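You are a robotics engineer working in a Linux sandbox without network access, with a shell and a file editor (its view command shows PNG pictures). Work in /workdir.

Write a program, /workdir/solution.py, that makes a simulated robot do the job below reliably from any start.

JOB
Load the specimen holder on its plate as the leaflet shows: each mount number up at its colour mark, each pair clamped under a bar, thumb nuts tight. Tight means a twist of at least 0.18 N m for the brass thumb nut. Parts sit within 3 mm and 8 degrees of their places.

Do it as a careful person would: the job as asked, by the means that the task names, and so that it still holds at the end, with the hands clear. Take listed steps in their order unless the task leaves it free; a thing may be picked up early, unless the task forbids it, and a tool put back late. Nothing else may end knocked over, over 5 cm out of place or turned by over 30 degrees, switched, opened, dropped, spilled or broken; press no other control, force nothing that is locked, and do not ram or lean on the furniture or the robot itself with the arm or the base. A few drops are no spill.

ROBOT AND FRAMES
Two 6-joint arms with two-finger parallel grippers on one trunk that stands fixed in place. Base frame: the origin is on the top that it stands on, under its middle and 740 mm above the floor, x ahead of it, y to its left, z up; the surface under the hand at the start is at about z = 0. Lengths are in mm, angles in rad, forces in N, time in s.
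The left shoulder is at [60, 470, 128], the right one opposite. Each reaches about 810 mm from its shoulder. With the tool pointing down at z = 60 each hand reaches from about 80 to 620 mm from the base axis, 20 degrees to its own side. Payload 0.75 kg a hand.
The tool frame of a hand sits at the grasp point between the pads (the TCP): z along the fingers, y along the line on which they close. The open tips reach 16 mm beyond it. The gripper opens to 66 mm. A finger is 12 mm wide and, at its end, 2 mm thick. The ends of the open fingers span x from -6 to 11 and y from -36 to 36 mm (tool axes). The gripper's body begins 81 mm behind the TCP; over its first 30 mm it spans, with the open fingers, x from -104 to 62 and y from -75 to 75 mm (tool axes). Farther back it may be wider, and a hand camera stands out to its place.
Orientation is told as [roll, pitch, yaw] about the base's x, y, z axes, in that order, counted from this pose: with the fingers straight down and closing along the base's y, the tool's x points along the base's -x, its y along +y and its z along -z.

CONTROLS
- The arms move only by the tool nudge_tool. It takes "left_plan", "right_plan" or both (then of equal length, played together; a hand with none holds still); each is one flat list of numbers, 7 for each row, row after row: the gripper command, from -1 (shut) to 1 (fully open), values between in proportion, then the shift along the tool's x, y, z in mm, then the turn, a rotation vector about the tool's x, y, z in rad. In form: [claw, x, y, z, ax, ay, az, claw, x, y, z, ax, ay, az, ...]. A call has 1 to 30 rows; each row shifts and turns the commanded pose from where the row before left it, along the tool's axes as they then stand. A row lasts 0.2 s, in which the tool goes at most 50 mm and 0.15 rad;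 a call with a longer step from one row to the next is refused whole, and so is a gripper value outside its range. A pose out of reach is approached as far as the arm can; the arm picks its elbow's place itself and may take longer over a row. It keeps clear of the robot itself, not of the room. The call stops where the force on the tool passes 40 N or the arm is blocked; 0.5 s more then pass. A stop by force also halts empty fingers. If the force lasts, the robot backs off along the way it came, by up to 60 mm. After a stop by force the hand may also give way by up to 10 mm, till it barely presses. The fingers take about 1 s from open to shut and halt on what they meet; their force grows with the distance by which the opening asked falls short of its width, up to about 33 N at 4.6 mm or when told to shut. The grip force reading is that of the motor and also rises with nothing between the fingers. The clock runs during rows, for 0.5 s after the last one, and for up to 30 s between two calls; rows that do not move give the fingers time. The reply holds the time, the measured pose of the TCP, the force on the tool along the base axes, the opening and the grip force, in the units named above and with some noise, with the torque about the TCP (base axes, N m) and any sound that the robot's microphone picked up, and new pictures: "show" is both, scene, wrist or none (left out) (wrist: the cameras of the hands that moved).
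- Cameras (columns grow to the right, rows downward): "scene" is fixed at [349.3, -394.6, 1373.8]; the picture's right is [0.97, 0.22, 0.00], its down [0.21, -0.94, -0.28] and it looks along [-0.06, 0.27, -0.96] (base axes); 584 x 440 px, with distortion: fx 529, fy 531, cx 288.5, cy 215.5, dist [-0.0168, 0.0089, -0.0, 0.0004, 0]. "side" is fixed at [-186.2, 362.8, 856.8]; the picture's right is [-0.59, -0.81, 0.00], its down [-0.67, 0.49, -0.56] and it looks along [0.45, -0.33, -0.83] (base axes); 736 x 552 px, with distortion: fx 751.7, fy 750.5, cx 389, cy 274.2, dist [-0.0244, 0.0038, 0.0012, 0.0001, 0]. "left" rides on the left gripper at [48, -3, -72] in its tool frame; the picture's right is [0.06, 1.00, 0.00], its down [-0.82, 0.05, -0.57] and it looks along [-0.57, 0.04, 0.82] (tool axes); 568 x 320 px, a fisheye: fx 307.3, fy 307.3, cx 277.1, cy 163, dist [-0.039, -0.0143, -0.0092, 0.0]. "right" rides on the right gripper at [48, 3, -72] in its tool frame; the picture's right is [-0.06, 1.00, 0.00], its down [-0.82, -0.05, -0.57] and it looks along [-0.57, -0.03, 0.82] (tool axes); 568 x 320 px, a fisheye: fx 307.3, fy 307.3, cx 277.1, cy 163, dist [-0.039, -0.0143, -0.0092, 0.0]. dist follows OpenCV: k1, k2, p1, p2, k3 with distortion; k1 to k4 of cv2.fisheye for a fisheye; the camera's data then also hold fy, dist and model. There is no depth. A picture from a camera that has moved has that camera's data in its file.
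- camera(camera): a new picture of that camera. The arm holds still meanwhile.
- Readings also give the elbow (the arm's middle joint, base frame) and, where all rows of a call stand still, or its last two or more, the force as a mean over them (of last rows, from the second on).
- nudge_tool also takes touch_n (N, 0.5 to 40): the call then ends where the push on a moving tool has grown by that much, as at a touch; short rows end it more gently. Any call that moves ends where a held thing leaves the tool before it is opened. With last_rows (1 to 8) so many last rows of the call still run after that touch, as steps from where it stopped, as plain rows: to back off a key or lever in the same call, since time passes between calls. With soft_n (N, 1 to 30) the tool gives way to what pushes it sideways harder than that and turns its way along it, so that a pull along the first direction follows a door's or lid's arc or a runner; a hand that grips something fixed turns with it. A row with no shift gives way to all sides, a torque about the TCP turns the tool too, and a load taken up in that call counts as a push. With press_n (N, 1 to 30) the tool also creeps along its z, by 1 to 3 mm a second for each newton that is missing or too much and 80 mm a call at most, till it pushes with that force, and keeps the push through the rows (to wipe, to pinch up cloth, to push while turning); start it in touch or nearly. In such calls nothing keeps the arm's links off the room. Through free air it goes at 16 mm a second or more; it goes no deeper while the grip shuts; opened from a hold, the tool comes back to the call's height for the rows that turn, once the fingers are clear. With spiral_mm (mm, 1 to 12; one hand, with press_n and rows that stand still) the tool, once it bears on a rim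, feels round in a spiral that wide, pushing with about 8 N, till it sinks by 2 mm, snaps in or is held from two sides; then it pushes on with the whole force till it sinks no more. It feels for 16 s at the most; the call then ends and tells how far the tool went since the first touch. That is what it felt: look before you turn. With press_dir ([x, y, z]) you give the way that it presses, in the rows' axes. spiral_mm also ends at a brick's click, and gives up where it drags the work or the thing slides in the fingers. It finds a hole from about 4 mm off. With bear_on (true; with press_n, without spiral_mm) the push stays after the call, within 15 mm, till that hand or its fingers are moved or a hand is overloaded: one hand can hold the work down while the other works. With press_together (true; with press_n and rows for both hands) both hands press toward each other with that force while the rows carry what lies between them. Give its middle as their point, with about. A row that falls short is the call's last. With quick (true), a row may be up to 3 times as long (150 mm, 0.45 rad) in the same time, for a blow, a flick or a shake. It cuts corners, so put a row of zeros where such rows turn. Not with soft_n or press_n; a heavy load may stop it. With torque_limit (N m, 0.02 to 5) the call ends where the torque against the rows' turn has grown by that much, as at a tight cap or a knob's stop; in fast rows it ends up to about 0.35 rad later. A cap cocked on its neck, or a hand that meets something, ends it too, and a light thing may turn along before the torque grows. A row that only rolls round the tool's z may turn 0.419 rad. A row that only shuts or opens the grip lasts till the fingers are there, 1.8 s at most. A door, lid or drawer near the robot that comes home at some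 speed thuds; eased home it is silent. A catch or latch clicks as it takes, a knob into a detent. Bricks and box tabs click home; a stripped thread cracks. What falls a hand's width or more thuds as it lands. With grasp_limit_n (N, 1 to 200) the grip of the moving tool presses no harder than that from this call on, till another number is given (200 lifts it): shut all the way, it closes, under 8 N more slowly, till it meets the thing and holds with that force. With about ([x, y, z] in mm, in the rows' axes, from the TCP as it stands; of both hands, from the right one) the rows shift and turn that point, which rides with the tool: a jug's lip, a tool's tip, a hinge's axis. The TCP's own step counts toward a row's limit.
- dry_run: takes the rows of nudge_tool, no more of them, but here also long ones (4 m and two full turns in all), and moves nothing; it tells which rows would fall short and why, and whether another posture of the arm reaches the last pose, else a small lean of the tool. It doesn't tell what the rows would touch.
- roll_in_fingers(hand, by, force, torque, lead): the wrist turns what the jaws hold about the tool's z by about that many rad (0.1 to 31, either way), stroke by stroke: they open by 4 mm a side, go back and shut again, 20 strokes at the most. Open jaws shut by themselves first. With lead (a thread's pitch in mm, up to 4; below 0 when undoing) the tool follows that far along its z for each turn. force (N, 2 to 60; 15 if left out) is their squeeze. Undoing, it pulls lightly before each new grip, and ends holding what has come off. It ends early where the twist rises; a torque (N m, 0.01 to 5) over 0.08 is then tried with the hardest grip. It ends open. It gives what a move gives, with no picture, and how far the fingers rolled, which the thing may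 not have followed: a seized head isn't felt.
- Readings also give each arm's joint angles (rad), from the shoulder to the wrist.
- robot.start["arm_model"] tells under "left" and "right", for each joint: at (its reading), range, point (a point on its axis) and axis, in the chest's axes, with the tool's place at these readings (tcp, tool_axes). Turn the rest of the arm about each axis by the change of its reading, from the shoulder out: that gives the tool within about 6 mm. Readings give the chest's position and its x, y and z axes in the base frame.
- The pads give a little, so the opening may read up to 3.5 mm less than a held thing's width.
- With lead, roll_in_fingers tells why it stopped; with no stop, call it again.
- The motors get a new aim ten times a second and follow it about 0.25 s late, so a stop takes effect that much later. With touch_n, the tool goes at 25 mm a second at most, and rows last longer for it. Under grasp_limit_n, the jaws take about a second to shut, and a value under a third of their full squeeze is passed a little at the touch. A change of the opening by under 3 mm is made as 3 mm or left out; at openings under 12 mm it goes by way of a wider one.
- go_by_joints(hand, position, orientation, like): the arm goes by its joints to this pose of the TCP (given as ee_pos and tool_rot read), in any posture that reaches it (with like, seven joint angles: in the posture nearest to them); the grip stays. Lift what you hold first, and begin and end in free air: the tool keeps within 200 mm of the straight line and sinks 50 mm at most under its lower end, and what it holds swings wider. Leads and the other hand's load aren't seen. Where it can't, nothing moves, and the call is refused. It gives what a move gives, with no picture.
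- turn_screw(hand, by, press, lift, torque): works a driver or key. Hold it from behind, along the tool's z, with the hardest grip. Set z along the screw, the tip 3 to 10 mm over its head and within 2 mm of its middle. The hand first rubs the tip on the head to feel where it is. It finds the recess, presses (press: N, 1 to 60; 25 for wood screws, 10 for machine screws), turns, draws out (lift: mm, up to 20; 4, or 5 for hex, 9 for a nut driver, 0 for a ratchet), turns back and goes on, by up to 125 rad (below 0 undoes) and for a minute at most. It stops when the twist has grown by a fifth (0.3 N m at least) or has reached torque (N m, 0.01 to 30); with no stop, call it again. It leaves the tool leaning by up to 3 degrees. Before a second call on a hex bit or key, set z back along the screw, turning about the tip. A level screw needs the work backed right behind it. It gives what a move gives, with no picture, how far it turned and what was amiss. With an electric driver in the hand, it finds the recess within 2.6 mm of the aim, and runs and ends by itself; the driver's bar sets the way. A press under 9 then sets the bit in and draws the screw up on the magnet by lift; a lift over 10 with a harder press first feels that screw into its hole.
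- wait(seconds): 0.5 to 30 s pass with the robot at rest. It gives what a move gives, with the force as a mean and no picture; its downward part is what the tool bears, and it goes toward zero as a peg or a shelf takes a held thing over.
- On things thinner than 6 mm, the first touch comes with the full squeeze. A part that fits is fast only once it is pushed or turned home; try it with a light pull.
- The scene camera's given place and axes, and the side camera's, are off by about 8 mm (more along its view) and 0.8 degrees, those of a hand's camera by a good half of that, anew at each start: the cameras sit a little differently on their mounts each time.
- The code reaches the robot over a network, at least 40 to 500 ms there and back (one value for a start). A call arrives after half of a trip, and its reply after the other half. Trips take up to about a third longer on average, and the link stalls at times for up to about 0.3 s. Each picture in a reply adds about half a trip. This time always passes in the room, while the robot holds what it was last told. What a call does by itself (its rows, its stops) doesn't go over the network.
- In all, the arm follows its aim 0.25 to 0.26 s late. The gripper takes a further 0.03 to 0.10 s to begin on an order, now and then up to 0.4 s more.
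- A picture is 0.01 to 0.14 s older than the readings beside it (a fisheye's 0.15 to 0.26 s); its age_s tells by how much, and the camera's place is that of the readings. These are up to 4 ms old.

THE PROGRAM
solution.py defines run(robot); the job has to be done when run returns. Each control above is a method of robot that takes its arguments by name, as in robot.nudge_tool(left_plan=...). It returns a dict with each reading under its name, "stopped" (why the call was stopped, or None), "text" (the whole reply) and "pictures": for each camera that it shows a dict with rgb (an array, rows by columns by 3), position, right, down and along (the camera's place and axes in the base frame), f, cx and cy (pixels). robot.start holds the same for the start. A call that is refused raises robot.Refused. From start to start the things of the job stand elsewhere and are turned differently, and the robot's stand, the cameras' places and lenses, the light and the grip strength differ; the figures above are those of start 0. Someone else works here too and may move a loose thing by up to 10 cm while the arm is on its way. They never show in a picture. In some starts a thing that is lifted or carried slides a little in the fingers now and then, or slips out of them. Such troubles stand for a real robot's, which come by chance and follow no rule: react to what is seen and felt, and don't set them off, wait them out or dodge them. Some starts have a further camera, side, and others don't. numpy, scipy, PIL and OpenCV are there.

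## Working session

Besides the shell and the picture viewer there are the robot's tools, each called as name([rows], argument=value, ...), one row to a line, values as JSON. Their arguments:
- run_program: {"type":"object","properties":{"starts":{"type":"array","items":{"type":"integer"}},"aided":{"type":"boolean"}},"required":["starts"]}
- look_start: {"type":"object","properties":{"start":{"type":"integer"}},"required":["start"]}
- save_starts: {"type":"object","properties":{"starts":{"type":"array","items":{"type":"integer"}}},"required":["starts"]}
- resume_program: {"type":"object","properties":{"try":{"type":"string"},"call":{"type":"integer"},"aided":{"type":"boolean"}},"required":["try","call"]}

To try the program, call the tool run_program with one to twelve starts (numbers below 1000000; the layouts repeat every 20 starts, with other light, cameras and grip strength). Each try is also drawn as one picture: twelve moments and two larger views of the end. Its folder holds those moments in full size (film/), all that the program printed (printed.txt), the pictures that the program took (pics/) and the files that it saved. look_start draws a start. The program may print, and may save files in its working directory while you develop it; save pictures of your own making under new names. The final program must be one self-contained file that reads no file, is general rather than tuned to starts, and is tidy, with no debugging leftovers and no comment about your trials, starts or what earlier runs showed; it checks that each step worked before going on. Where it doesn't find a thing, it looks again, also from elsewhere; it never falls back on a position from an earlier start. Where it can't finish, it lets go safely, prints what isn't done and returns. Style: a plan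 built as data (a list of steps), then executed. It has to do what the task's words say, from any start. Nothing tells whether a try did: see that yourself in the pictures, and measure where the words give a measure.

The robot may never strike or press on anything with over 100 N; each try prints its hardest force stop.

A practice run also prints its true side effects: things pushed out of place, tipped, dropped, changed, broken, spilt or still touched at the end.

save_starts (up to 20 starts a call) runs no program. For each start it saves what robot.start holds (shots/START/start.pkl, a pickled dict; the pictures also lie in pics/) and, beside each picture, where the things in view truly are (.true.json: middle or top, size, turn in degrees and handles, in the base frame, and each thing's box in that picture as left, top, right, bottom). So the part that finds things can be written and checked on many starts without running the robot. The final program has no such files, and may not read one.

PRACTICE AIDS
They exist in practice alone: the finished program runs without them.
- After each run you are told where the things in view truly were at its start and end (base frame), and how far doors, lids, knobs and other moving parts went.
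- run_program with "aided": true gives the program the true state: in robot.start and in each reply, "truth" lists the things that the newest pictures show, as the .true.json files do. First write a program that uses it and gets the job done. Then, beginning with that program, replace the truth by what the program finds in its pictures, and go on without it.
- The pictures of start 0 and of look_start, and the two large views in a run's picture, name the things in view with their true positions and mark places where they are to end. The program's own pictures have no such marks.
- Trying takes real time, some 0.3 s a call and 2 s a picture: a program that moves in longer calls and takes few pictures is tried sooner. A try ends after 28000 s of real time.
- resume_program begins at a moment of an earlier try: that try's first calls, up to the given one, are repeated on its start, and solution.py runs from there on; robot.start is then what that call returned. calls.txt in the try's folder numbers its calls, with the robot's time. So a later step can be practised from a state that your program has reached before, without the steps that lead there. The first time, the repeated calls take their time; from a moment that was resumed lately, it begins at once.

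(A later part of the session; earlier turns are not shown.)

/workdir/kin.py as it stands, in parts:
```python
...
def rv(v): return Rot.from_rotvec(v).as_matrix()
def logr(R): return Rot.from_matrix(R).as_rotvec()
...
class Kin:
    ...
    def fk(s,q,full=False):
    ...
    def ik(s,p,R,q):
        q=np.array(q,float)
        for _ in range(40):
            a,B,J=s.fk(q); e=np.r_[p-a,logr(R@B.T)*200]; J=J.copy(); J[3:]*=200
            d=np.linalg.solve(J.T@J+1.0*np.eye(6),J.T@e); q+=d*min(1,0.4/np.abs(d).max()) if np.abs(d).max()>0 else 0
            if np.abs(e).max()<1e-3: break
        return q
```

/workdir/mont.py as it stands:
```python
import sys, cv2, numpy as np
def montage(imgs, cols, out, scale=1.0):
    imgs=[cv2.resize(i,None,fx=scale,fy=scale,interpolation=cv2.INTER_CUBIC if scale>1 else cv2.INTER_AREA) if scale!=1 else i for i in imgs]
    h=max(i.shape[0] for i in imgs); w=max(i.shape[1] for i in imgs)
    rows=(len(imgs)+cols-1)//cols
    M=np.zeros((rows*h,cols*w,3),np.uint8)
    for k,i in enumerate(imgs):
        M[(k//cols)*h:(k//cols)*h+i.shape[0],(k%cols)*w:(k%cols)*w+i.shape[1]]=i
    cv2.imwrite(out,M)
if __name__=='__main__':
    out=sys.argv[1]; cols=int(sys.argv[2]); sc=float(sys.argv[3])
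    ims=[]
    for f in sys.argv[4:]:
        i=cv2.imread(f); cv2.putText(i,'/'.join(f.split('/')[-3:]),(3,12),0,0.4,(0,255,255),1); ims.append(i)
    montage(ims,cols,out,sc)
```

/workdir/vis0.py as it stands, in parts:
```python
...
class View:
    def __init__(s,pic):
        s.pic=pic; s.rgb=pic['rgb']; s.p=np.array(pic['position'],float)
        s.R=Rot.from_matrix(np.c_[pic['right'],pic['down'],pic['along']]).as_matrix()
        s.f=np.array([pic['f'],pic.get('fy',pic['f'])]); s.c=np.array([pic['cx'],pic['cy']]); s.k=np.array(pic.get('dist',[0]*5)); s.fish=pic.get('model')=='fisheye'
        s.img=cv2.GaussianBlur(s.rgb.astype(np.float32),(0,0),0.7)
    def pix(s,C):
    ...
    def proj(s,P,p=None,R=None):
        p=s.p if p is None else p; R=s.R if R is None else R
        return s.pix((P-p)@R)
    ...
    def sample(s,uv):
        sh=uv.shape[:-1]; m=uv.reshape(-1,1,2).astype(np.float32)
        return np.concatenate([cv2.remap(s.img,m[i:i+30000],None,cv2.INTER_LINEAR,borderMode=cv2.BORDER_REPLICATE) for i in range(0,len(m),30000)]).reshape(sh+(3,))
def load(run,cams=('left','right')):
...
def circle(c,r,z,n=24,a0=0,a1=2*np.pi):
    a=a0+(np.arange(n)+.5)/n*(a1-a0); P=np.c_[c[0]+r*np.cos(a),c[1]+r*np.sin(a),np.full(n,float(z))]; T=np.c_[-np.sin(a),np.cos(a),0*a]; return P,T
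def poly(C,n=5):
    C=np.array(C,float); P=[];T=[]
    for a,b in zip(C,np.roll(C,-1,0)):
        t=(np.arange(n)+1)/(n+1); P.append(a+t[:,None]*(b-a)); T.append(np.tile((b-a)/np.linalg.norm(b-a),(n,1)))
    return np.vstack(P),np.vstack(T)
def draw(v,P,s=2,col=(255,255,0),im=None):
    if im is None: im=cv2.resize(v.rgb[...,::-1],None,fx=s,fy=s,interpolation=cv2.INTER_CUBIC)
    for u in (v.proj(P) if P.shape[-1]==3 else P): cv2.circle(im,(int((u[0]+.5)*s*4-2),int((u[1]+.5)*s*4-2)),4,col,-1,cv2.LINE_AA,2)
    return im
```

View /workdir/v/m.png

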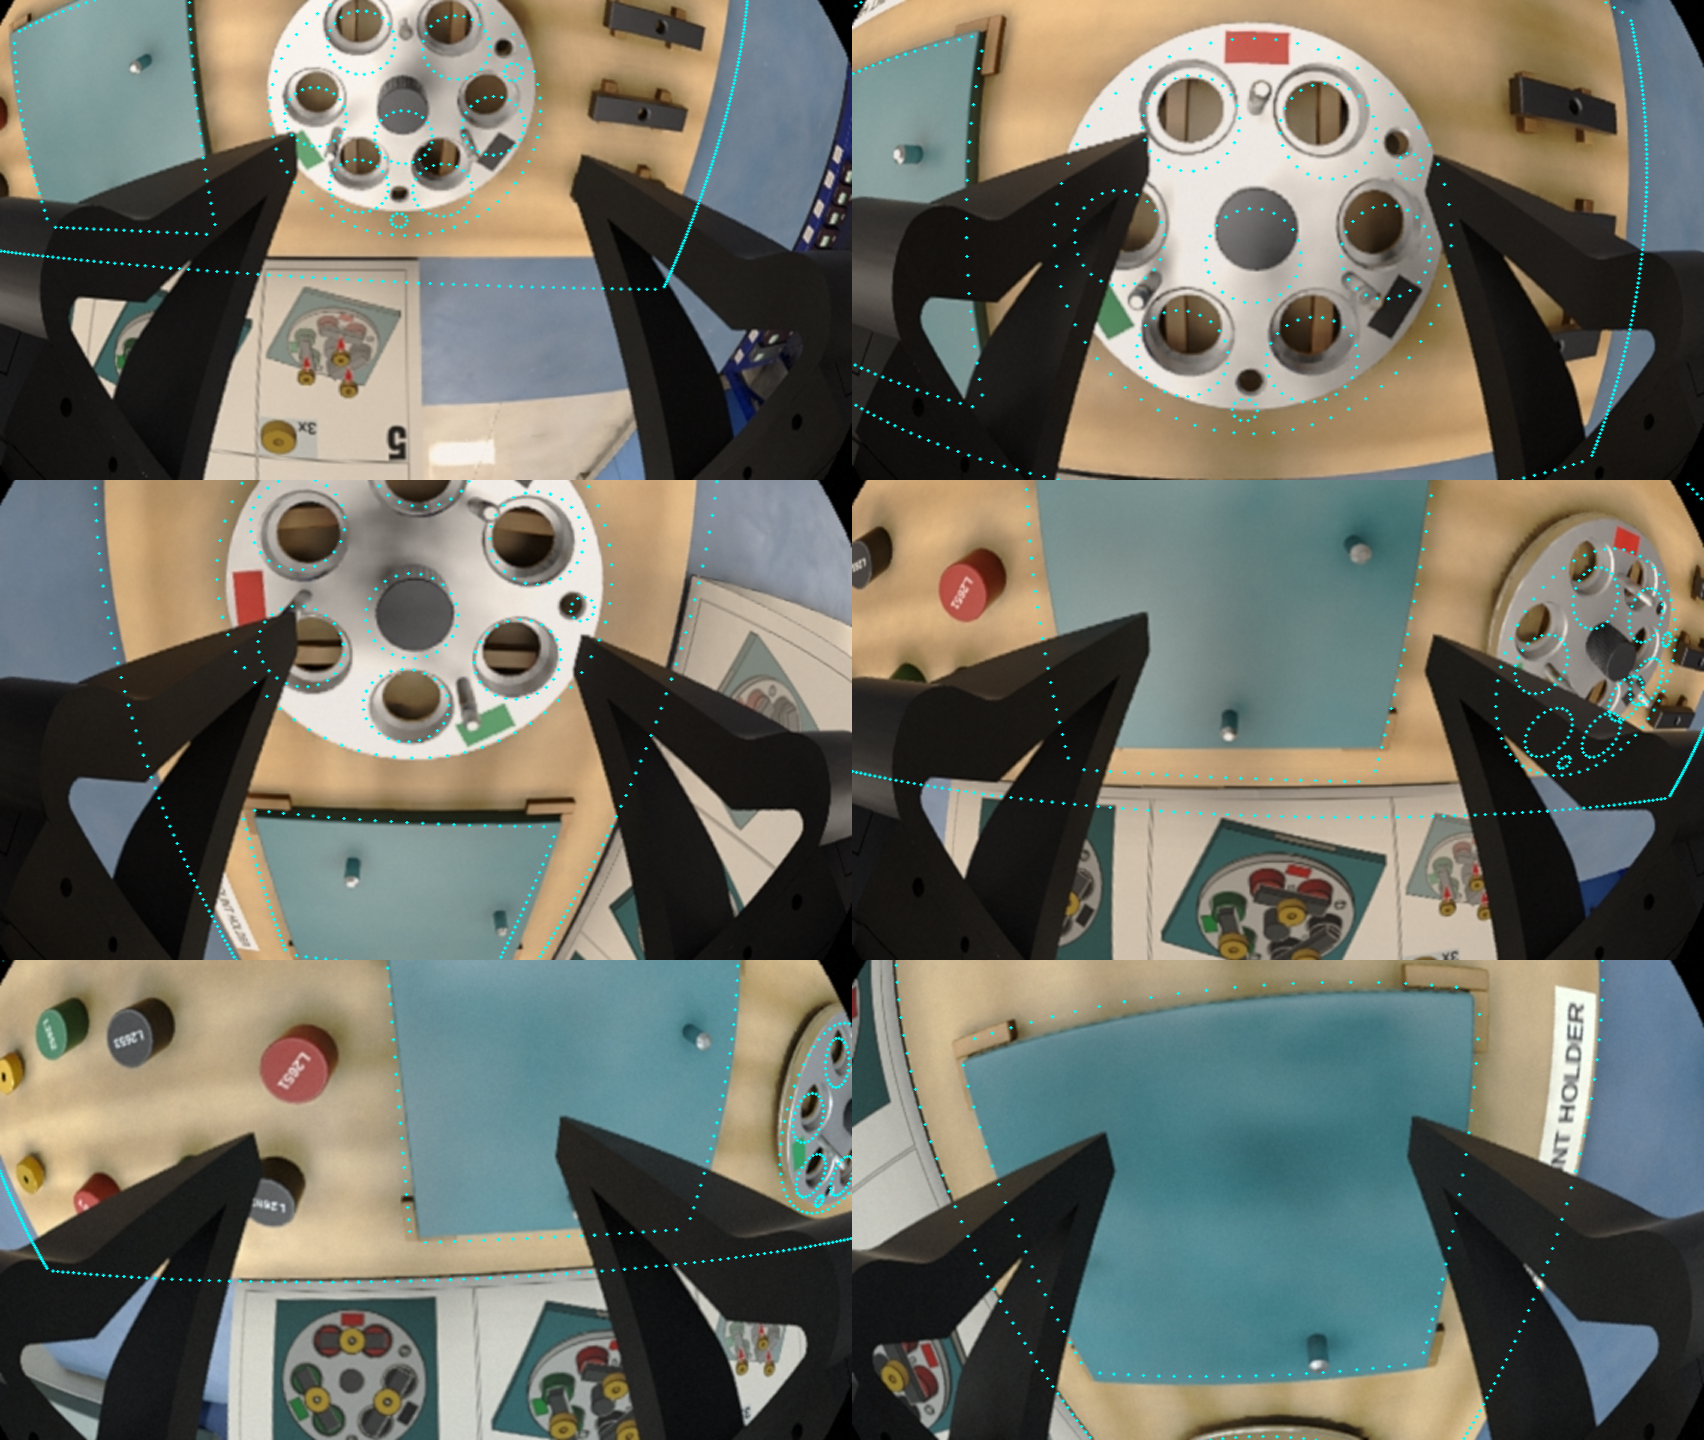

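```bash
cd /workdir; cat >> vis0.py <<'EOF'
def finger_mask(v):
    g=cv2.GaussianBlur(v.rgb,(0,0),1).astype(int); m=(g.max(2)<62).astype(np.uint8)
    m=cv2.morphologyEx(m,cv2.MORPH_OPEN,np.ones((7,7),np.uint8))
    n,l=cv2.connectedComponents(m); keep=set(l[-30:].ravel())|set(l[:, :3].ravel())|set(l[:,-3:].ravel()); keep.discard(0)
    m=np.isin(l,list(keep)).astype(np.uint8)
    m[:3]=m[-3:]=1; m[:,:3]=m[:,-3:]=1
    return cv2.dilate(m,np.ones((9,9),np.uint8))>0
def orient_maps(v,blur=1.5):
    I=np.sqrt(v.img+10)*16
    gx=cv2.Sobel(I,cv2.CV_32F,1,0,ksize=3)/8; gy=cv2.Sobel(I,cv2.CV_32F,0,1,ksize=3)/8
    a,b,c=(gx*gx).sum(2),(gx*gy).sum(2),(gy*gy).sum(2); M=[]
    for k in range(8):
        co,si=np.cos(k*np.pi/8),np.sin(k*np.pi/8)
        n=np.sqrt(np.maximum(a*co*co+2*b*co*si+c*si*si,0)); t=np.sqrt(np.maximum(a*si*si-2*b*co*si+c*co*co,0))
        m=np.clip((n-1.5*t)/12,0,1); m=cv2.GaussianBlur(cv2.dilate(m,np.ones((3,3))),(0,0),blur); m[v.mask]=0.2; M.append(m)
    return np.array(M)
def proj_edges(v,P,T,p,R):
    u=v.proj(P,p,R); t=v.proj(P+0.1*T,p,R)-u; t/=np.linalg.norm(t,axis=1,keepdims=True)+1e-12
    return u,np.c_[-t[:,1],t[:,0]]
def inside(v,u):
    h,w=v.mask.shape; i=np.round(u).astype(int); ok=(i[:,0]>=0)&(i[:,0]<w)&(i[:,1]>=0)&(i[:,1]<h)
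    ok[ok]=~v.mask[i[ok,1],i[ok,0]]; return ok
def coarse(v,P,T,W=32):
    M=np.pad(orient_maps(v),((0,0),(2*W,2*W),(2*W,2*W)),constant_values=0.2); best=(-1e9,)
    h,w=v.mask.shape; p0,R0_=v.p,v.R
    for it,(rs,zs) in enumerate([((-.06,-.03,0,.03,.06),(-8,0,8,16)),((-.03,-.015,0,.015,.03),(-6,-3,0,3,6))]):
      best=(-1e9,)
      for r in rs:
        for z in zs:
            R=R0_@rv([0,0,r]); p=p0+[0,0,z]; u,n=proj_edges(v,P,T,p,R); k=np.round(np.arctan2(n[:,1],n[:,0])/(np.pi/8)).astype(int)%8
            S=np.zeros((2*W+1,2*W+1),np.float32)
            for (x,y),kk in zip(np.round(u).astype(int),k):
                if -W<x<w+W-1 and -W<y<h+W-1: S+=M[kk,y+W:y+3*W+1,x+W:x+3*W+1]-0.2
            j=np.unravel_index(S.argmax(),S.shape)
            if S.max()>best[0]: best=(S.max(),p,R@rv([(j[0]-W)/v.f[0],-(j[1]-W)/v.f[0],0]))
      p0,R0_=best[1:]
    return best[1],best[2]
def find_edges(v,u,n,L):
    s=np.arange(-L-1,L+1.01,0.5); prof=v.sample(u[:,None]+s[None,:,None]*n[:,None])
    g=np.linalg.norm(prof[:,2:]-prof[:,:-2],axis=2); s=s[1:-1]
    pk=(g[:,1:-1]>=g[:,:-2])&(g[:,1:-1]>=g[:,2:])
    sc=g[:,1:-1]*pk*np.exp(-.5*(s[1:-1]/(0.8*L))**2); j=sc.argmax(1)+1; i=np.arange(len(u))
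    a,b,c=g[i,j-1],g[i,j],g[i,j+1]; d=s[j]+0.5*np.clip(0.5*(a-c)/(a-2*b+c-1e-9),-1,1)
    return d,b*(sc.max(1)>0)
def refine(v,P,T,p,R,Ls=(6,5,4,3,3,2,2)):
    for L in Ls:
        u,n=proj_edges(v,P,T,p,R); ok=inside(v,u); d,g=find_edges(v,u,n,L); ok&=g>5
        J=np.stack([((v.proj(P,p+e[:3],rv(e[3:])@R)-u)*n).sum(1) for e in np.diag([.1]*3+[.001]*3)],1)
        x=np.zeros(6)
        for _ in range(5):
            w=ok/(1+((d-J@x)/(0.25*L))**2); x=np.linalg.solve(J.T@(J*w[:,None])+1e-4*np.eye(6),J.T@(w*d))
        p=p+x[:3]*.1; R=rv(x[3:]*.001)@R
    return p,R,(ok&(np.abs(d)<1)).sum(),inside(v,u).sum()
EOF
cat > t4.py <<'EOF'
from vis0 import *
from mont import montage
from scipy.optimize import least_squares
np.set_printoptions(precision=2,suppress=True,linewidth=200)
G=dict(zt=32,R=69,rh=44,ah=30,hr=15.8,zl=24,lr=12,zk=56,kr=12,pr=59,phr=4.4,mr=58,mw=20,mh=10,zp=24,hp=80,bx0=180,bx1=440,barw=8,barl=33,barz=30,barh=3.5)
names=list(G)
def model(G,dy,parts=None):
    E=[];lab=[]
    def add(e,l,o=(0,0,0)): E.append((e[0]+o,e[1])); lab.extend([l]*len(e[0]))
    o=(320,160+dy,0)
    add(circle((0,0),G['R'],G['zt'],80),'rim',o); add(circle((0,0),G['kr'],G['zk'],24),'knob',o)
    for m in (180,300,60):
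        for s in (-1,1):
            a=np.radians(m+s*G['ah']); c=(G['rh']*np.cos(a),G['rh']*np.sin(a)); add(circle(c,G['hr'],G['zt']),'hole',o); add(circle(c,G['lr'],G['zl']),'ledge',o)
        a=np.radians(m); e=np.array([np.cos(a),np.sin(a),0]); t=np.array([-e[1],e[0],0])
        add(poly([(G['mr']+i*G['mh']/2)*e+j*G['mw']/2*t+[0,0,G['zt']] for i,j in((-1,-1),(1,-1),(1,1),(-1,1))],5),'mark',o)
    for a in np.radians([0,120]): add(circle((G['pr']*np.cos(a),G['pr']*np.sin(a)),G['phr'],G['zt'],12),'pin',o)
    h=G['hp']; add(poly([[i*h,j*h,G['zp']] for i,j in((-1,-1),(1,-1),(1,1),(-1,1))],24),'plate',(320,-35+dy,0))
    add(poly([[G['bx0'],-435,12],[G['bx1'],-435,12],[G['bx1'],365,12],[G['bx0'],365,12]],60),'board',(0,dy,0))
    for x in(265,320,375):
        add(poly([[i*G['barw'],j*G['barl'],G['barz']] for i,j in((-1,-1),(1,-1),(1,1),(-1,1))],6),'bar',(x,300+dy,0)); add(circle((0,0),G['barh'],G['barz'],10),'barh',(x,300+dy,0))
    return np.vstack([e[0] for e in E]),np.vstack([e[1] for e in E]),np.array(lab)
if __name__=='__main__':
  VV=[]
  for s,dy in((0,0),(1,100),(7,0)):
    log,V=load(f'runs/004_start{s}')
    for i,v in enumerate(V):
        v.dy=dy; v.s=s; v.i=i; v.mask=finger_mask(v)
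        if i in list(range(15))+[24,25,26,27]:
            P,T,lab=model(G,dy); k=lab!='ledge'; p,R=coarse(v,P[k],T[k]); v.fp,v.fR,a,b=refine(v,P[k],T[k],p,R); VV.append(v)
  free=[n for n in names if n not in('R','bx0','bx1','hp')]
  for it,L in enumerate((4,3,3,2,2,2)):
    H=np.zeros((len(free),)*2); b_=np.zeros(len(free))
    for v in VV:
        P,T,lab=model(G,v.dy); v.fp,v.fR,a,b=refine(v,P,T,v.fp,v.fR,(L,L)); v.sc=(a,b)
        u,n=proj_edges(v,P,T,v.fp,v.fR); d,g=find_edges(v,u,n,L); ok=inside(v,u)&(g>5)
        if a<0.45*b: continue
        Jc=np.stack([((v.proj(P,v.fp+e[:3],rv(e[3:])@v.fR)-u)*n).sum(1) for e in np.diag([.1]*3+[.001]*3)],1)
        Jg=np.stack([((v.proj(model({**G,k:G[k]+.1},v.dy)[0],v.fp,v.fR)-u)*n).sum(1)*10 for k in free],1)
        w=np.sqrt(ok/(1+(d/(0.25*L))**2)); Jc*=w[:,None]; Jg*=w[:,None]; d=d*w
        Jg-=Jc@np.linalg.lstsq(Jc,Jg,rcond=None)[0]; H+=Jg.T@Jg; b_+=Jg.T@d
    x=np.linalg.solve(H+np.eye(len(free)),b_)
    for k,dx in zip(free,x): G[k]+=1.3*dx
    print({k:round(float(a),2) for k,a in G.items()})
  for v in VV: print(v.s,v.i,v.h,v.sc,v.fp-v.p,np.degrees(logr(v.fR@v.R.T)))
  pickle.dump((G,[(v.s,v.i,v.fp,v.fR,v.sc) for v in VV]),open('ba.pkl','wb'))
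  montage([draw(v,v.proj(model(G,v.dy)[0],v.fp,v.fR),1.6) for v in [VV[i] for i in (22,23,26,29,30,35)]],2,'v/m.png')
EOF
time python3 t4.py
```

```text
{'zt': 32.87, 'R': 69.0, 'rh': 44.5, 'ah': 30.03, 'hr': 16.15, 'zl': 24.1, 'lr': 11.66, 'zk': 55.18, 'kr': 11.84, 'pr': 57.93, 'phr': 4.56, 'mr': 59.69, 'mw': 21.59, 'mh': 11.54, 'zp': 24.05, 'hp': 80.0, 'bx0': 180.0, 'bx1': 440.0, 'barw': 7.8, 'barl': 33.19, 'barz': 30.1, 'barh': 3.69}
{'zt': 33.21, 'R': 69.0, 'rh': 44.72, 'ah': 30.02, 'hr': 16.46, 'zl': 24.03, 'lr': 11.67, 'zk': 55.0, 'kr': 11.83, 'pr': 57.52, 'phr': 4.72, 'mr': 59.74, 'mw': 21.59, 'mh': 11.64, 'zp': 24.12, 'hp': 80.0, 'bx0': 180.0, 'bx1': 440.0, 'barw': 7.78, 'barl': 33.19, 'barz': 30.06, 'barh': 3.75}
{'zt': 33.28, 'R': 69.0, 'rh': 44.76, 'ah': 30.01, 'hr': 16.54, 'zl': 23.97, 'lr': 11.69, 'zk': 54.94, 'kr': 11.84, 'pr': 57.27, 'phr': 4.77, 'mr': 59.75, 'mw': 21.59, 'mh': 11.63, 'zp': 24.14, 'hp': 80.0, 'bx0': 180.0, 'bx1': 440.0, 'barw': 7.79, 'barl': 33.19, 'barz': 30.06, 'barh': 3.78}
{'zt': 33.31, 'R': 69.0, 'rh': 44.76, 'ah': 30.01, 'hr': 16.58, 'zl': 23.97, 'lr': 11.7, 'zk': 54.9, 'kr': 11.85, 'pr': 57.15, 'phr': 4.75, 'mr': 59.75, 'mw': 21.59, 'mh': 11.63, 'zp': 24.12, 'hp': 80.0, 'bx0': 180.0, 'bx1': 440.0, 'barw': 7.8, 'barl': 33.18, 'barz': 30.03, 'barh': 3.76}
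{'zt': 33.32, 'R': 69.0, 'rh': 44.76, 'ah': 30.0, 'hr': 16.59, 'zl': 23.98, 'lr': 11.7, 'zk': 54.88, 'kr': 11.86, 'pr': 57.08, 'phr': 4.72, 'mr': 59.75, 'mw': 21.59, 'mh': 11.63, 'zp': 24.11, 'hp': 80.0, 'bx0': 180.0, 'bx1': 440.0, 'barw': 7.81, 'barl': 33.18, 'barz': 30.02, 'barh': 3.74}
{'zt': 33.32, 'R': 69.0, 'rh': 44.76, 'ah': 30.01, 'hr': 16.59, 'zl': 23.99, 'lr': 11.7, 'zk': 54.86, 'kr': 11.87, 'pr': 57.04, 'phr': 4.68, 'mr': 59.75, 'mw': 21.6, 'mh': 11.63, 'zp': 24.09, 'hp': 80.0, 'bx0': 180.0, 'bx1': 440.0, 'barw': 7.81, 'barl': 33.18, 'barz': 30.02, 'barh': 3.73}
0 0 left (np.int64(423), np.int64(463)) [ 4.54 -3.27  4.02] [-1.38  2.53  0.47]
0 1 left (np.int64(270), np.int64(335)) [ 4.97 -3.91  3.54] [-1.22  2.38  1.26]
0 2 left (np.int64(591), np.int64(618)) [ 6.04 -0.63  3.8 ] [-0.94  3.03 -0.  ]
0 3 left (np.int64(503), np.int64(539)) [ 5.6  -1.69  3.41] [-0.79  2.79  0.6 ]
0 4 left (np.int64(542), np.int64(556)) [ 6.86 -0.89  3.68] [-2.26  2.38  0.25]
0 5 left (np.int64(577), np.int64(588)) [8.12 0.31 3.18] [-2.43  2.91 -0.09]
0 6 left (np.int64(420), np.int64(455)) [ 1.78 -2.99  2.11] [-1.14  2.24  0.61]
0 7 left (np.int64(408), np.int64(442)) [-2.   -1.46  0.1 ] [-1.52  1.95  0.63]
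0 8 left (np.int64(403), np.int64(443)) [7.4  2.46 3.42] [-1.3   3.14  0.62]
0 9 left (np.int64(480), np.int64(566)) [ 5.91 -2.22  3.5 ] [-0.67  2.81  0.87]
0 10 left (np.int64(340), np.int64(484)) [ 5.94 -1.4   2.99] [0.35 2.74 1.71]
0 11 left (np.int64(237), np.int64(300)) [8.04 1.41 4.79] [-0.46  3.24 -0.52]
0 12 left (np.int64(168), np.int64(206)) [ 3.78 -2.13  4.05] [-0.41  2.79  0.24]
0 13 left (np.int64(93), np.int64(94)) [0.47 0.56 1.82] [-1.04  2.54  0.12]
0 14 left (np.int64(286), np.int64(362)) [6.83 3.04 3.77] [-1.48  2.64 -1.49]
0 24 right (np.int64(228), np.int64(293)) [ 9.06  0.24 -0.27] [ 0.93  2.76 -1.03]
0 25 right (np.int64(218), np.int64(294)) [ 2.93  4.09 -0.91] [ 0.51  2.32 -1.16]
0 26 right (np.int64(206), np.int64(294)) [-1.96  2.7  -2.44] [ 0.67  2.2  -1.24]
0 27 right (np.int64(205), np.int64(244)) [ 7.07  0.12 -0.57] [ 0.98  2.6  -0.31]
1 0 left (np.int64(423), np.int64(483)) [ 1.08 -5.9   9.41] [ 3.09 -0.77 -1.36]
1 1 left (np.int64(275), np.int64(340)) [ 0.8  -4.25  9.21] [ 2.51 -0.46 -2.25]
1 2 left (np.int64(515), np.int64(547)) [ 1.77 -5.46  7.52] [ 2.31 -1.96 -1.43]
1 3 left (np.int64(480), np.int64(536)) [ 1.57 -5.51  7.12] [ 2.23 -1.86 -2.05]
1 4 left (np.int64(496), np.int64(520)) [ 3.68 -5.82  5.6 ] [ 2.47 -1.24 -2.23]
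1 5 left (np.int64(521), np.int64(535)) [ 5.15 -6.56  4.  ] [ 2.59 -1.13 -1.9 ]
1 6 left (np.int64(414), np.int64(428)) [-0.9  -4.45  9.03] [ 2.23 -1.28 -2.07]
1 7 left (np.int64(427), np.int64(442)) [-1.38 -2.62 10.84] [ 2.51 -0.95 -2.09]
1 8 left (np.int64(394), np.int64(429)) [ 3.33 -4.98  5.91] [ 2.6  -1.97 -2.13]
1 9 left (np.int64(446), np.int64(539)) [ 2.18 -5.21  7.18] [ 1.96 -1.85 -2.34]
1 10 left (np.int64(382), np.int64(530)) [ 0.87 -6.08  8.15] [ 1.3  -2.2  -2.69]
1 11 left (np.int64(329), np.int64(464)) [ 0.07 -6.17  6.95] [ 1.53 -2.61 -1.6 ]
1 12 left (np.int64(171), np.int64(197)) [-3.32 -3.27  8.03] [ 1.25 -2.39 -2.24]
1 13 left (np.int64(88), np.int64(94)) [-2.22 -1.42 10.45] [ 1.64 -1.46 -2.02]
1 14 left (np.int64(276), np.int64(332)) [ 3.42 -7.01  3.43] [ 2.06 -1.94 -1.36]
1 24 right (np.int64(198), np.int64(287)) [1.4  3.3  0.16] [-0.87 -0.48 -1.61]
1 25 right (np.int64(187), np.int64(237)) [-3.59  2.34  0.84] [-1.03 -0.73 -1.9 ]
1 26 right (np.int64(85), np.int64(90)) [-2.22 -1.9   1.52] [-0.92 -0.16 -1.56]
1 27 right (np.int64(106), np.int64(128)) [-3.55  0.64  3.04] [-1.48 -0.27 -2.  ]
7 0 left (np.int64(401), np.int64(451)) [-1.35 -6.1  -2.14] [ 0.74 -3.6  -3.79]
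7 1 left (np.int64(241), np.int64(302)) [-1.4  -5.24 -2.23] [ 0.36 -3.25 -4.59]
7 2 left (np.int64(526), np.int64(555)) [-2.89 -7.04 -2.5 ] [-0.54 -3.59 -3.64]
7 3 left (np.int64(490), np.int64(546)) [-3.49 -7.6  -2.52] [-0.63 -3.54 -4.29]
7 4 left (np.int64(452), np.int64(478)) [-6.23 -6.14 -8.12] [-0.59 -3.61 -3.37]
7 5 left (np.int64(568), np.int64(590)) [-6.65 -6.35 -9.17] [-0.72 -3.32 -2.73]
7 6 left (np.int64(362), np.int64(399)) [-4.3  -8.86 -2.38] [-0.34 -3.62 -4.3 ]
7 7 left (np.int64(387), np.int64(410)) [-5.83 -9.65 -0.62] [-0.23 -3.7  -4.33]
7 8 left (np.int64(417), np.int64(464)) [-4.57 -5.61 -1.89] [-0.51 -3.67 -4.29]
7 9 left (np.int64(413), np.int64(509)) [-3.78 -7.47 -2.6 ] [-1.01 -3.33 -4.61]
7 10 left (np.int64(310), np.int64(457)) [-5.41 -9.97  0.97] [-1.24 -2.41 -5.65]
7 11 left (np.int64(292), np.int64(415)) [-6.9  -8.85 -1.53] [-1.38 -3.45 -3.19]
7 12 left (np.int64(135), np.int64(158)) [ -9.08 -10.76  -1.79] [-1.05 -3.57 -3.72]
7 13 left (np.int64(74), np.int64(75)) [ -9.97 -10.99  -0.37] [-0.95 -3.68 -3.82]
7 14 left (np.int64(233), np.int64(308)) [ -9.26 -13.14  -4.96] [-1.47 -2.87 -1.68]
7 24 right (np.int64(319), np.int64(461)) [ 2.74 -3.19  3.93] [ 3.43  5.76 -1.3 ]
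7 25 right (np.int64(220), np.int64(295)) [-1.86 -2.8   1.49] [ 2.77  5.45 -1.85]
7 26 right (np.int64(252), np.int64(346)) [-1.65 -5.68 -2.37] [ 2.85  5.49 -1.79]
7 27 right (np.int64(234), np.int64(275)) [ 6.94 -6.46  9.28] [ 5.13  5.6  -0.6 ]
real	0m27.467s
user	0m37.176s
sys	0m0.391s
```

View /workdir/v/m.png

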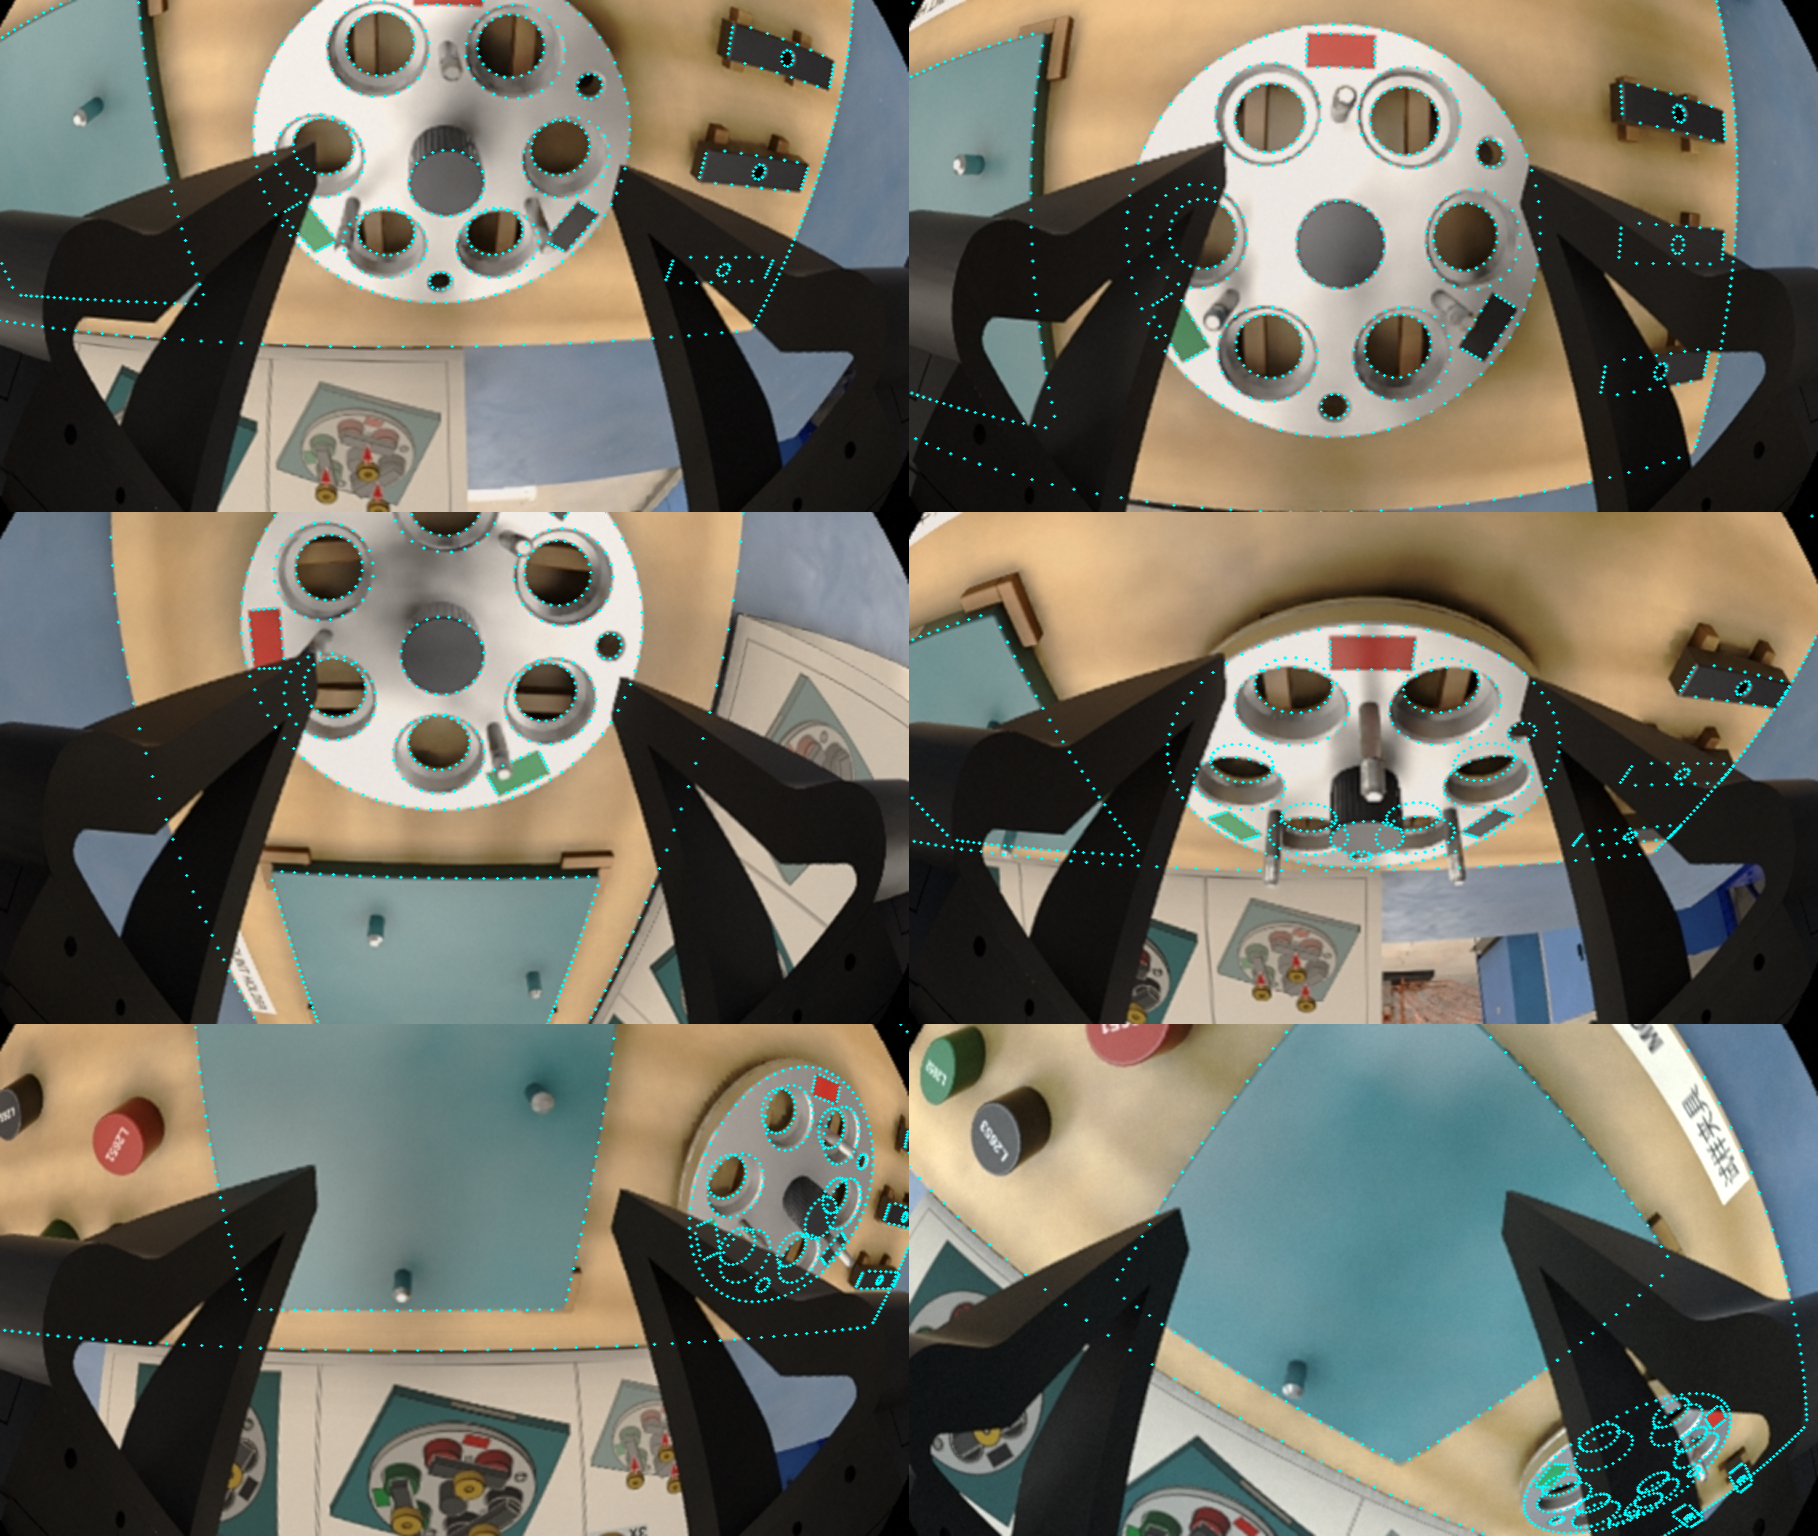

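```bash
cd /workdir; python3 - <<'EOF'
import re
s=open('vis0.py').read()
s=s.replace("s.img=cv2.GaussianBlur(s.rgb.astype(np.float32),(0,0),0.7)","s.img=cv2.GaussianBlur(s.rgb.astype(np.float32),(0,0),0.7); s.lin=cv2.GaussianBlur((s.rgb.astype(np.float32)/255)**2.2,(0,0),0.7)")
s=s.replace("cv2.remap(s.img,","cv2.remap(s.lin,")
s=s.replace("g=np.linalg.norm(prof[:,2:]-prof[:,:-2],axis=2); s=s[1:-1]","m=(prof.mean(1,keepdims=True)+.01)**-0.545*116; g=np.linalg.norm((prof[:,2:]-prof[:,:-2])*m,axis=2); s=s[1:-1]")
open('vis0.py','w').write(s)
s=open('t4.py').read()
s=s.replace("G=dict(zt=32,R=69,rh=44,ah=30,hr=15.8,zl=24,lr=12,zk=56,kr=12,pr=59,phr=4.4,mr=58,mw=20,mh=10,","G=dict(zt=33,R=69,rh=45,ah=30,hr=16.6,zl=24,lr=12,zk=55,kr=12,pr=57,phr=4.7,mr=60,mw=22,mh=12,")
s=s.replace("if n not in('R','bx0','bx1','hp')","if n not in('bx0','bx1','hp','barz')").replace("    print({k:","    if it==5: print({k:").replace("for v in VV: print(","for v in []: print(")
s+='''
  def crop(v,c,P,r=30,s=5):
    u=v.proj(np.array(c,float),v.fp,v.fR); M=np.array([[s,0,(r-u[0])*s],[0,s,(r-u[1])*s]]); im=cv2.warpAffine(v.rgb[...,::-1],M,(2*r*s,2*r*s),flags=cv2.INTER_CUBIC)
    for a in v.proj(P,v.fp,v.fR): cv2.circle(im,tuple(int(x) for x in (a-u+r)*s),1,(255,255,0),-1)
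    return im
  ims=[]
  for i,a in((29,180),(29,60),(28,180),(26,300),(25,180),(27,60)):
    v=VV[i]; c=np.array([320+39*np.cos(np.radians(a)),260+39*np.sin(np.radians(a))])
    ims.append(crop(v,[*c,50],np.vstack([circle(c,3,33,10)[0],circle(c,3,60,10)[0],circle(c,2,62,10)[0]]),40,4))
  for i,a in((26,120),(30,0),(30,120),(32,120),(31,0),(35,0)):
    v=VV[i]; c=np.array([320+57*np.cos(np.radians(a)),65+57*np.sin(np.radians(a))])
    ims.append(crop(v,[*c,32],np.vstack([circle(c,4,24,10)[0],circle(c,4,37,10)[0],circle(c,2,40,10)[0]]),20,8))
  montage(ims,6,'v/m.png')
'''
open('t4.py','w').write(s)
EOF
python3 t4.py
cat > t5.py <<'EOF'
from vis0 import *
from scipy.optimize import least_squares
np.set_printoptions(precision=2,suppress=True,linewidth=200)
G,F=pickle.load(open('ba.pkl','rb'))
for s in(0,1,7):
    log,V=load(f'runs/004_start{s}'); K=Kin(log[0][2],'left')
    D=[(V[i],p,R) for ss,i,p,R,sc in F if ss==s and i<15]
    for v,p,R in D: v.q=K.ik(v.tp,v.tR,v.q); v.cp=v.tR.T@(v.p-v.tp); v.cR=v.tR.T@v.R
    def res(x,mode):
        o=[]
        for v,p,R in D:
            if mode=='joint': a,B,_=K.fk(v.q+x[6:12])
            elif mode=='joint+base': a,B,_=K.fk(v.q+x[6:12]); a=a+x[12:15]
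            elif mode=='joint+base6': a,B,_=K.fk(v.q+x[6:12]); a=rv(x[15:18])@a+x[12:15]; B=rv(x[15:18])@B
            elif mode=='rot@tcp': a=v.tp+x[6:9]; B=rv(x[9:12])@v.tR
            elif mode=='rigid': a=rv(x[9:12])@v.tp+x[6:9]; B=rv(x[9:12])@v.tR
            cp=a+B@(v.cp+x[:3]); cR=B@rv(x[3:6])@v.cR
            o.append(np.r_[cp-p,np.degrees(logr(cR@R.T))*3])
        return np.r_[np.ravel(o),x[3:6]*30,x[12:15]*.01,x[15:]*.01]
    for mode in('joint','joint+base','joint+base6','rot@tcp','rigid'):
        r=least_squares(res,np.zeros(18),args=(mode,)); x=r.x; e=r.fun[:len(D)*6].reshape(-1,6)
        print(s,mode,'rms',np.sqrt((e**2).mean(0))/[1,1,1,3,3,3],'cam',x[:3],np.degrees(x[3:6]),np.degrees(x[6:12]) if 'joint' in mode else x[6:9],x[12:15],np.degrees(x[15:]))
EOF
python3 t5.py
```

```text
{'zt': 32.66, 'R': 69.46, 'rh': 45.04, 'ah': 30.0, 'hr': 16.77, 'zl': 23.55, 'lr': 11.97, 'zk': 54.39, 'kr': 12.04, 'pr': 57.87, 'phr': 5.38, 'mr': 60.12, 'mw': 22.07, 'mh': 12.05, 'zp': 24.4, 'hp': 80.0, 'bx0': 180.0, 'bx1': 440.0, 'barw': 7.8, 'barl': 33.24, 'barz': 30.0, 'barh': 4.3}
0 joint rms [0.52 0.39 0.3  0.1  0.13 0.05] cam [-3.6  -3.17  0.21] [-0.52  0.13 -0.  ] [-1.3  -0.06 -0.26  3.04  0.83 -1.66] [0. 0. 0.] [0. 0. 0.]
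0 joint+base rms [0.3  0.31 0.28 0.08 0.13 0.04] cam [-3.54 -3.38 -0.71] [-0.55  0.15 -0.02] [-1.1  -0.06 -0.39  3.08  0.9  -1.48] [ 0.99  1.38 -1.58] [0. 0. 0.]
0 joint+base6 rms [0.25 0.28 0.22 0.06 0.12 0.03] cam [-3.39 -3.38 -0.52] [-0.58  0.09 -0.02] [-1.09  0.   -0.44  2.88  0.9  -1.45] [0.1  0.77 0.32] [-0.14  0.21  0.02]
0 rot@tcp rms [1.22 1.43 1.35 0.33 0.3  0.66] cam [-1.31 -1.52 -1.76] [-0.61  0.27  2.18] [0.71 0.11 0.5 ] [0. 0. 0.] [0. 0. 0.]
0 rigid rms [1.46 1.47 2.   0.59 0.32 0.7 ] cam [-1.57 -3.08 -0.01] [-0.06  0.38  0.75] [-0.21 -5.61 15.66] [0. 0. 0.] [0. 0. 0.]
1 joint rms [0.96 0.92 0.52 0.17 0.17 0.11] cam [ 0.84 -5.65 -9.08] [ 0.37 -0.32 -0.04] [ 1.01  0.58 -0.68 -3.14  0.63  0.09] [0. 0. 0.] [0. 0. 0.]
1 joint+base rms [0.48 0.56 0.33 0.16 0.16 0.1 ] cam [ 0.86 -4.88 -9.86] [ 0.46 -0.36 -0.04] [ 0.94  0.09 -0.08 -3.23  0.6   0.05] [ 1.56 -3.19 -0.97] [0. 0. 0.]
1 joint+base6 rms [0.47 0.48 0.28 0.09 0.18 0.11] cam [ 0.84 -4.88 -9.96] [ 0.5  -0.35 -0.05] [ 0.86 -0.54 -0.21 -3.18  0.72  0.01] [-0.25 -1.6  -5.22] [ 0.51  0.44 -0.09]
1 rot@tcp rms [0.9  0.95 1.33 0.47 0.58 0.37] cam [-0.49 -4.98 -7.35] [ 0.23 -0.45 -0.28] [2.25 1.35 1.26] [0. 0. 0.] [0. 0. 0.]
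1 rigid rms [1.09 1.07 2.3  0.76 0.65 0.45] cam [ 0.   -3.34 -8.73] [-0.56 -0.39  1.19] [  2.02   6.36 -13.03] [0. 0. 0.] [0. 0. 0.]
7 joint rms [1.11 1.38 0.78 0.21 0.14 0.1 ] cam [-1.31 -3.13 -0.44] [ 0.04  0.04 -0.06] [ 2.05 -0.56  0.9  -2.73 -3.01 -1.35] [0. 0. 0.] [0. 0. 0.]
7 joint+base rms [0.49 0.45 0.22 0.09 0.11 0.1 ] cam [-2.53 -3.19 -1.18] [0.09 0.21 0.  ] [ 1.05 -0.2  -0.03 -2.91 -2.56 -2.23] [-9.18 -1.98 -2.54] [0. 0. 0.]
7 joint+base6 rms [0.49 0.44 0.22 0.07 0.11 0.1 ] cam [-2.46 -3.18 -1.19] [0.08 0.18 0.  ] [ 2.22 -0.3  -0.07 -3.02 -2.55 -2.21] [-0.35 -3.13 -2.61] [0.05 0.2  1.17]
7 rot@tcp rms [2.1  1.89 2.24 0.63 0.41 0.83] cam [-5.08 -2.54 -0.56] [ 0.29 -0.23  1.01] [-5.41 -6.86 -1.22] [0. 0. 0.] [0. 0. 0.]
7 rigid rms [2.16 1.89 2.66 0.8  0.54 0.83] cam [-4.66 -0.95 -2.97] [ 0.15 -0.7   2.61] [ -3.26  -1.15 -17.77] [0. 0. 0.] [0. 0. 0.]
```

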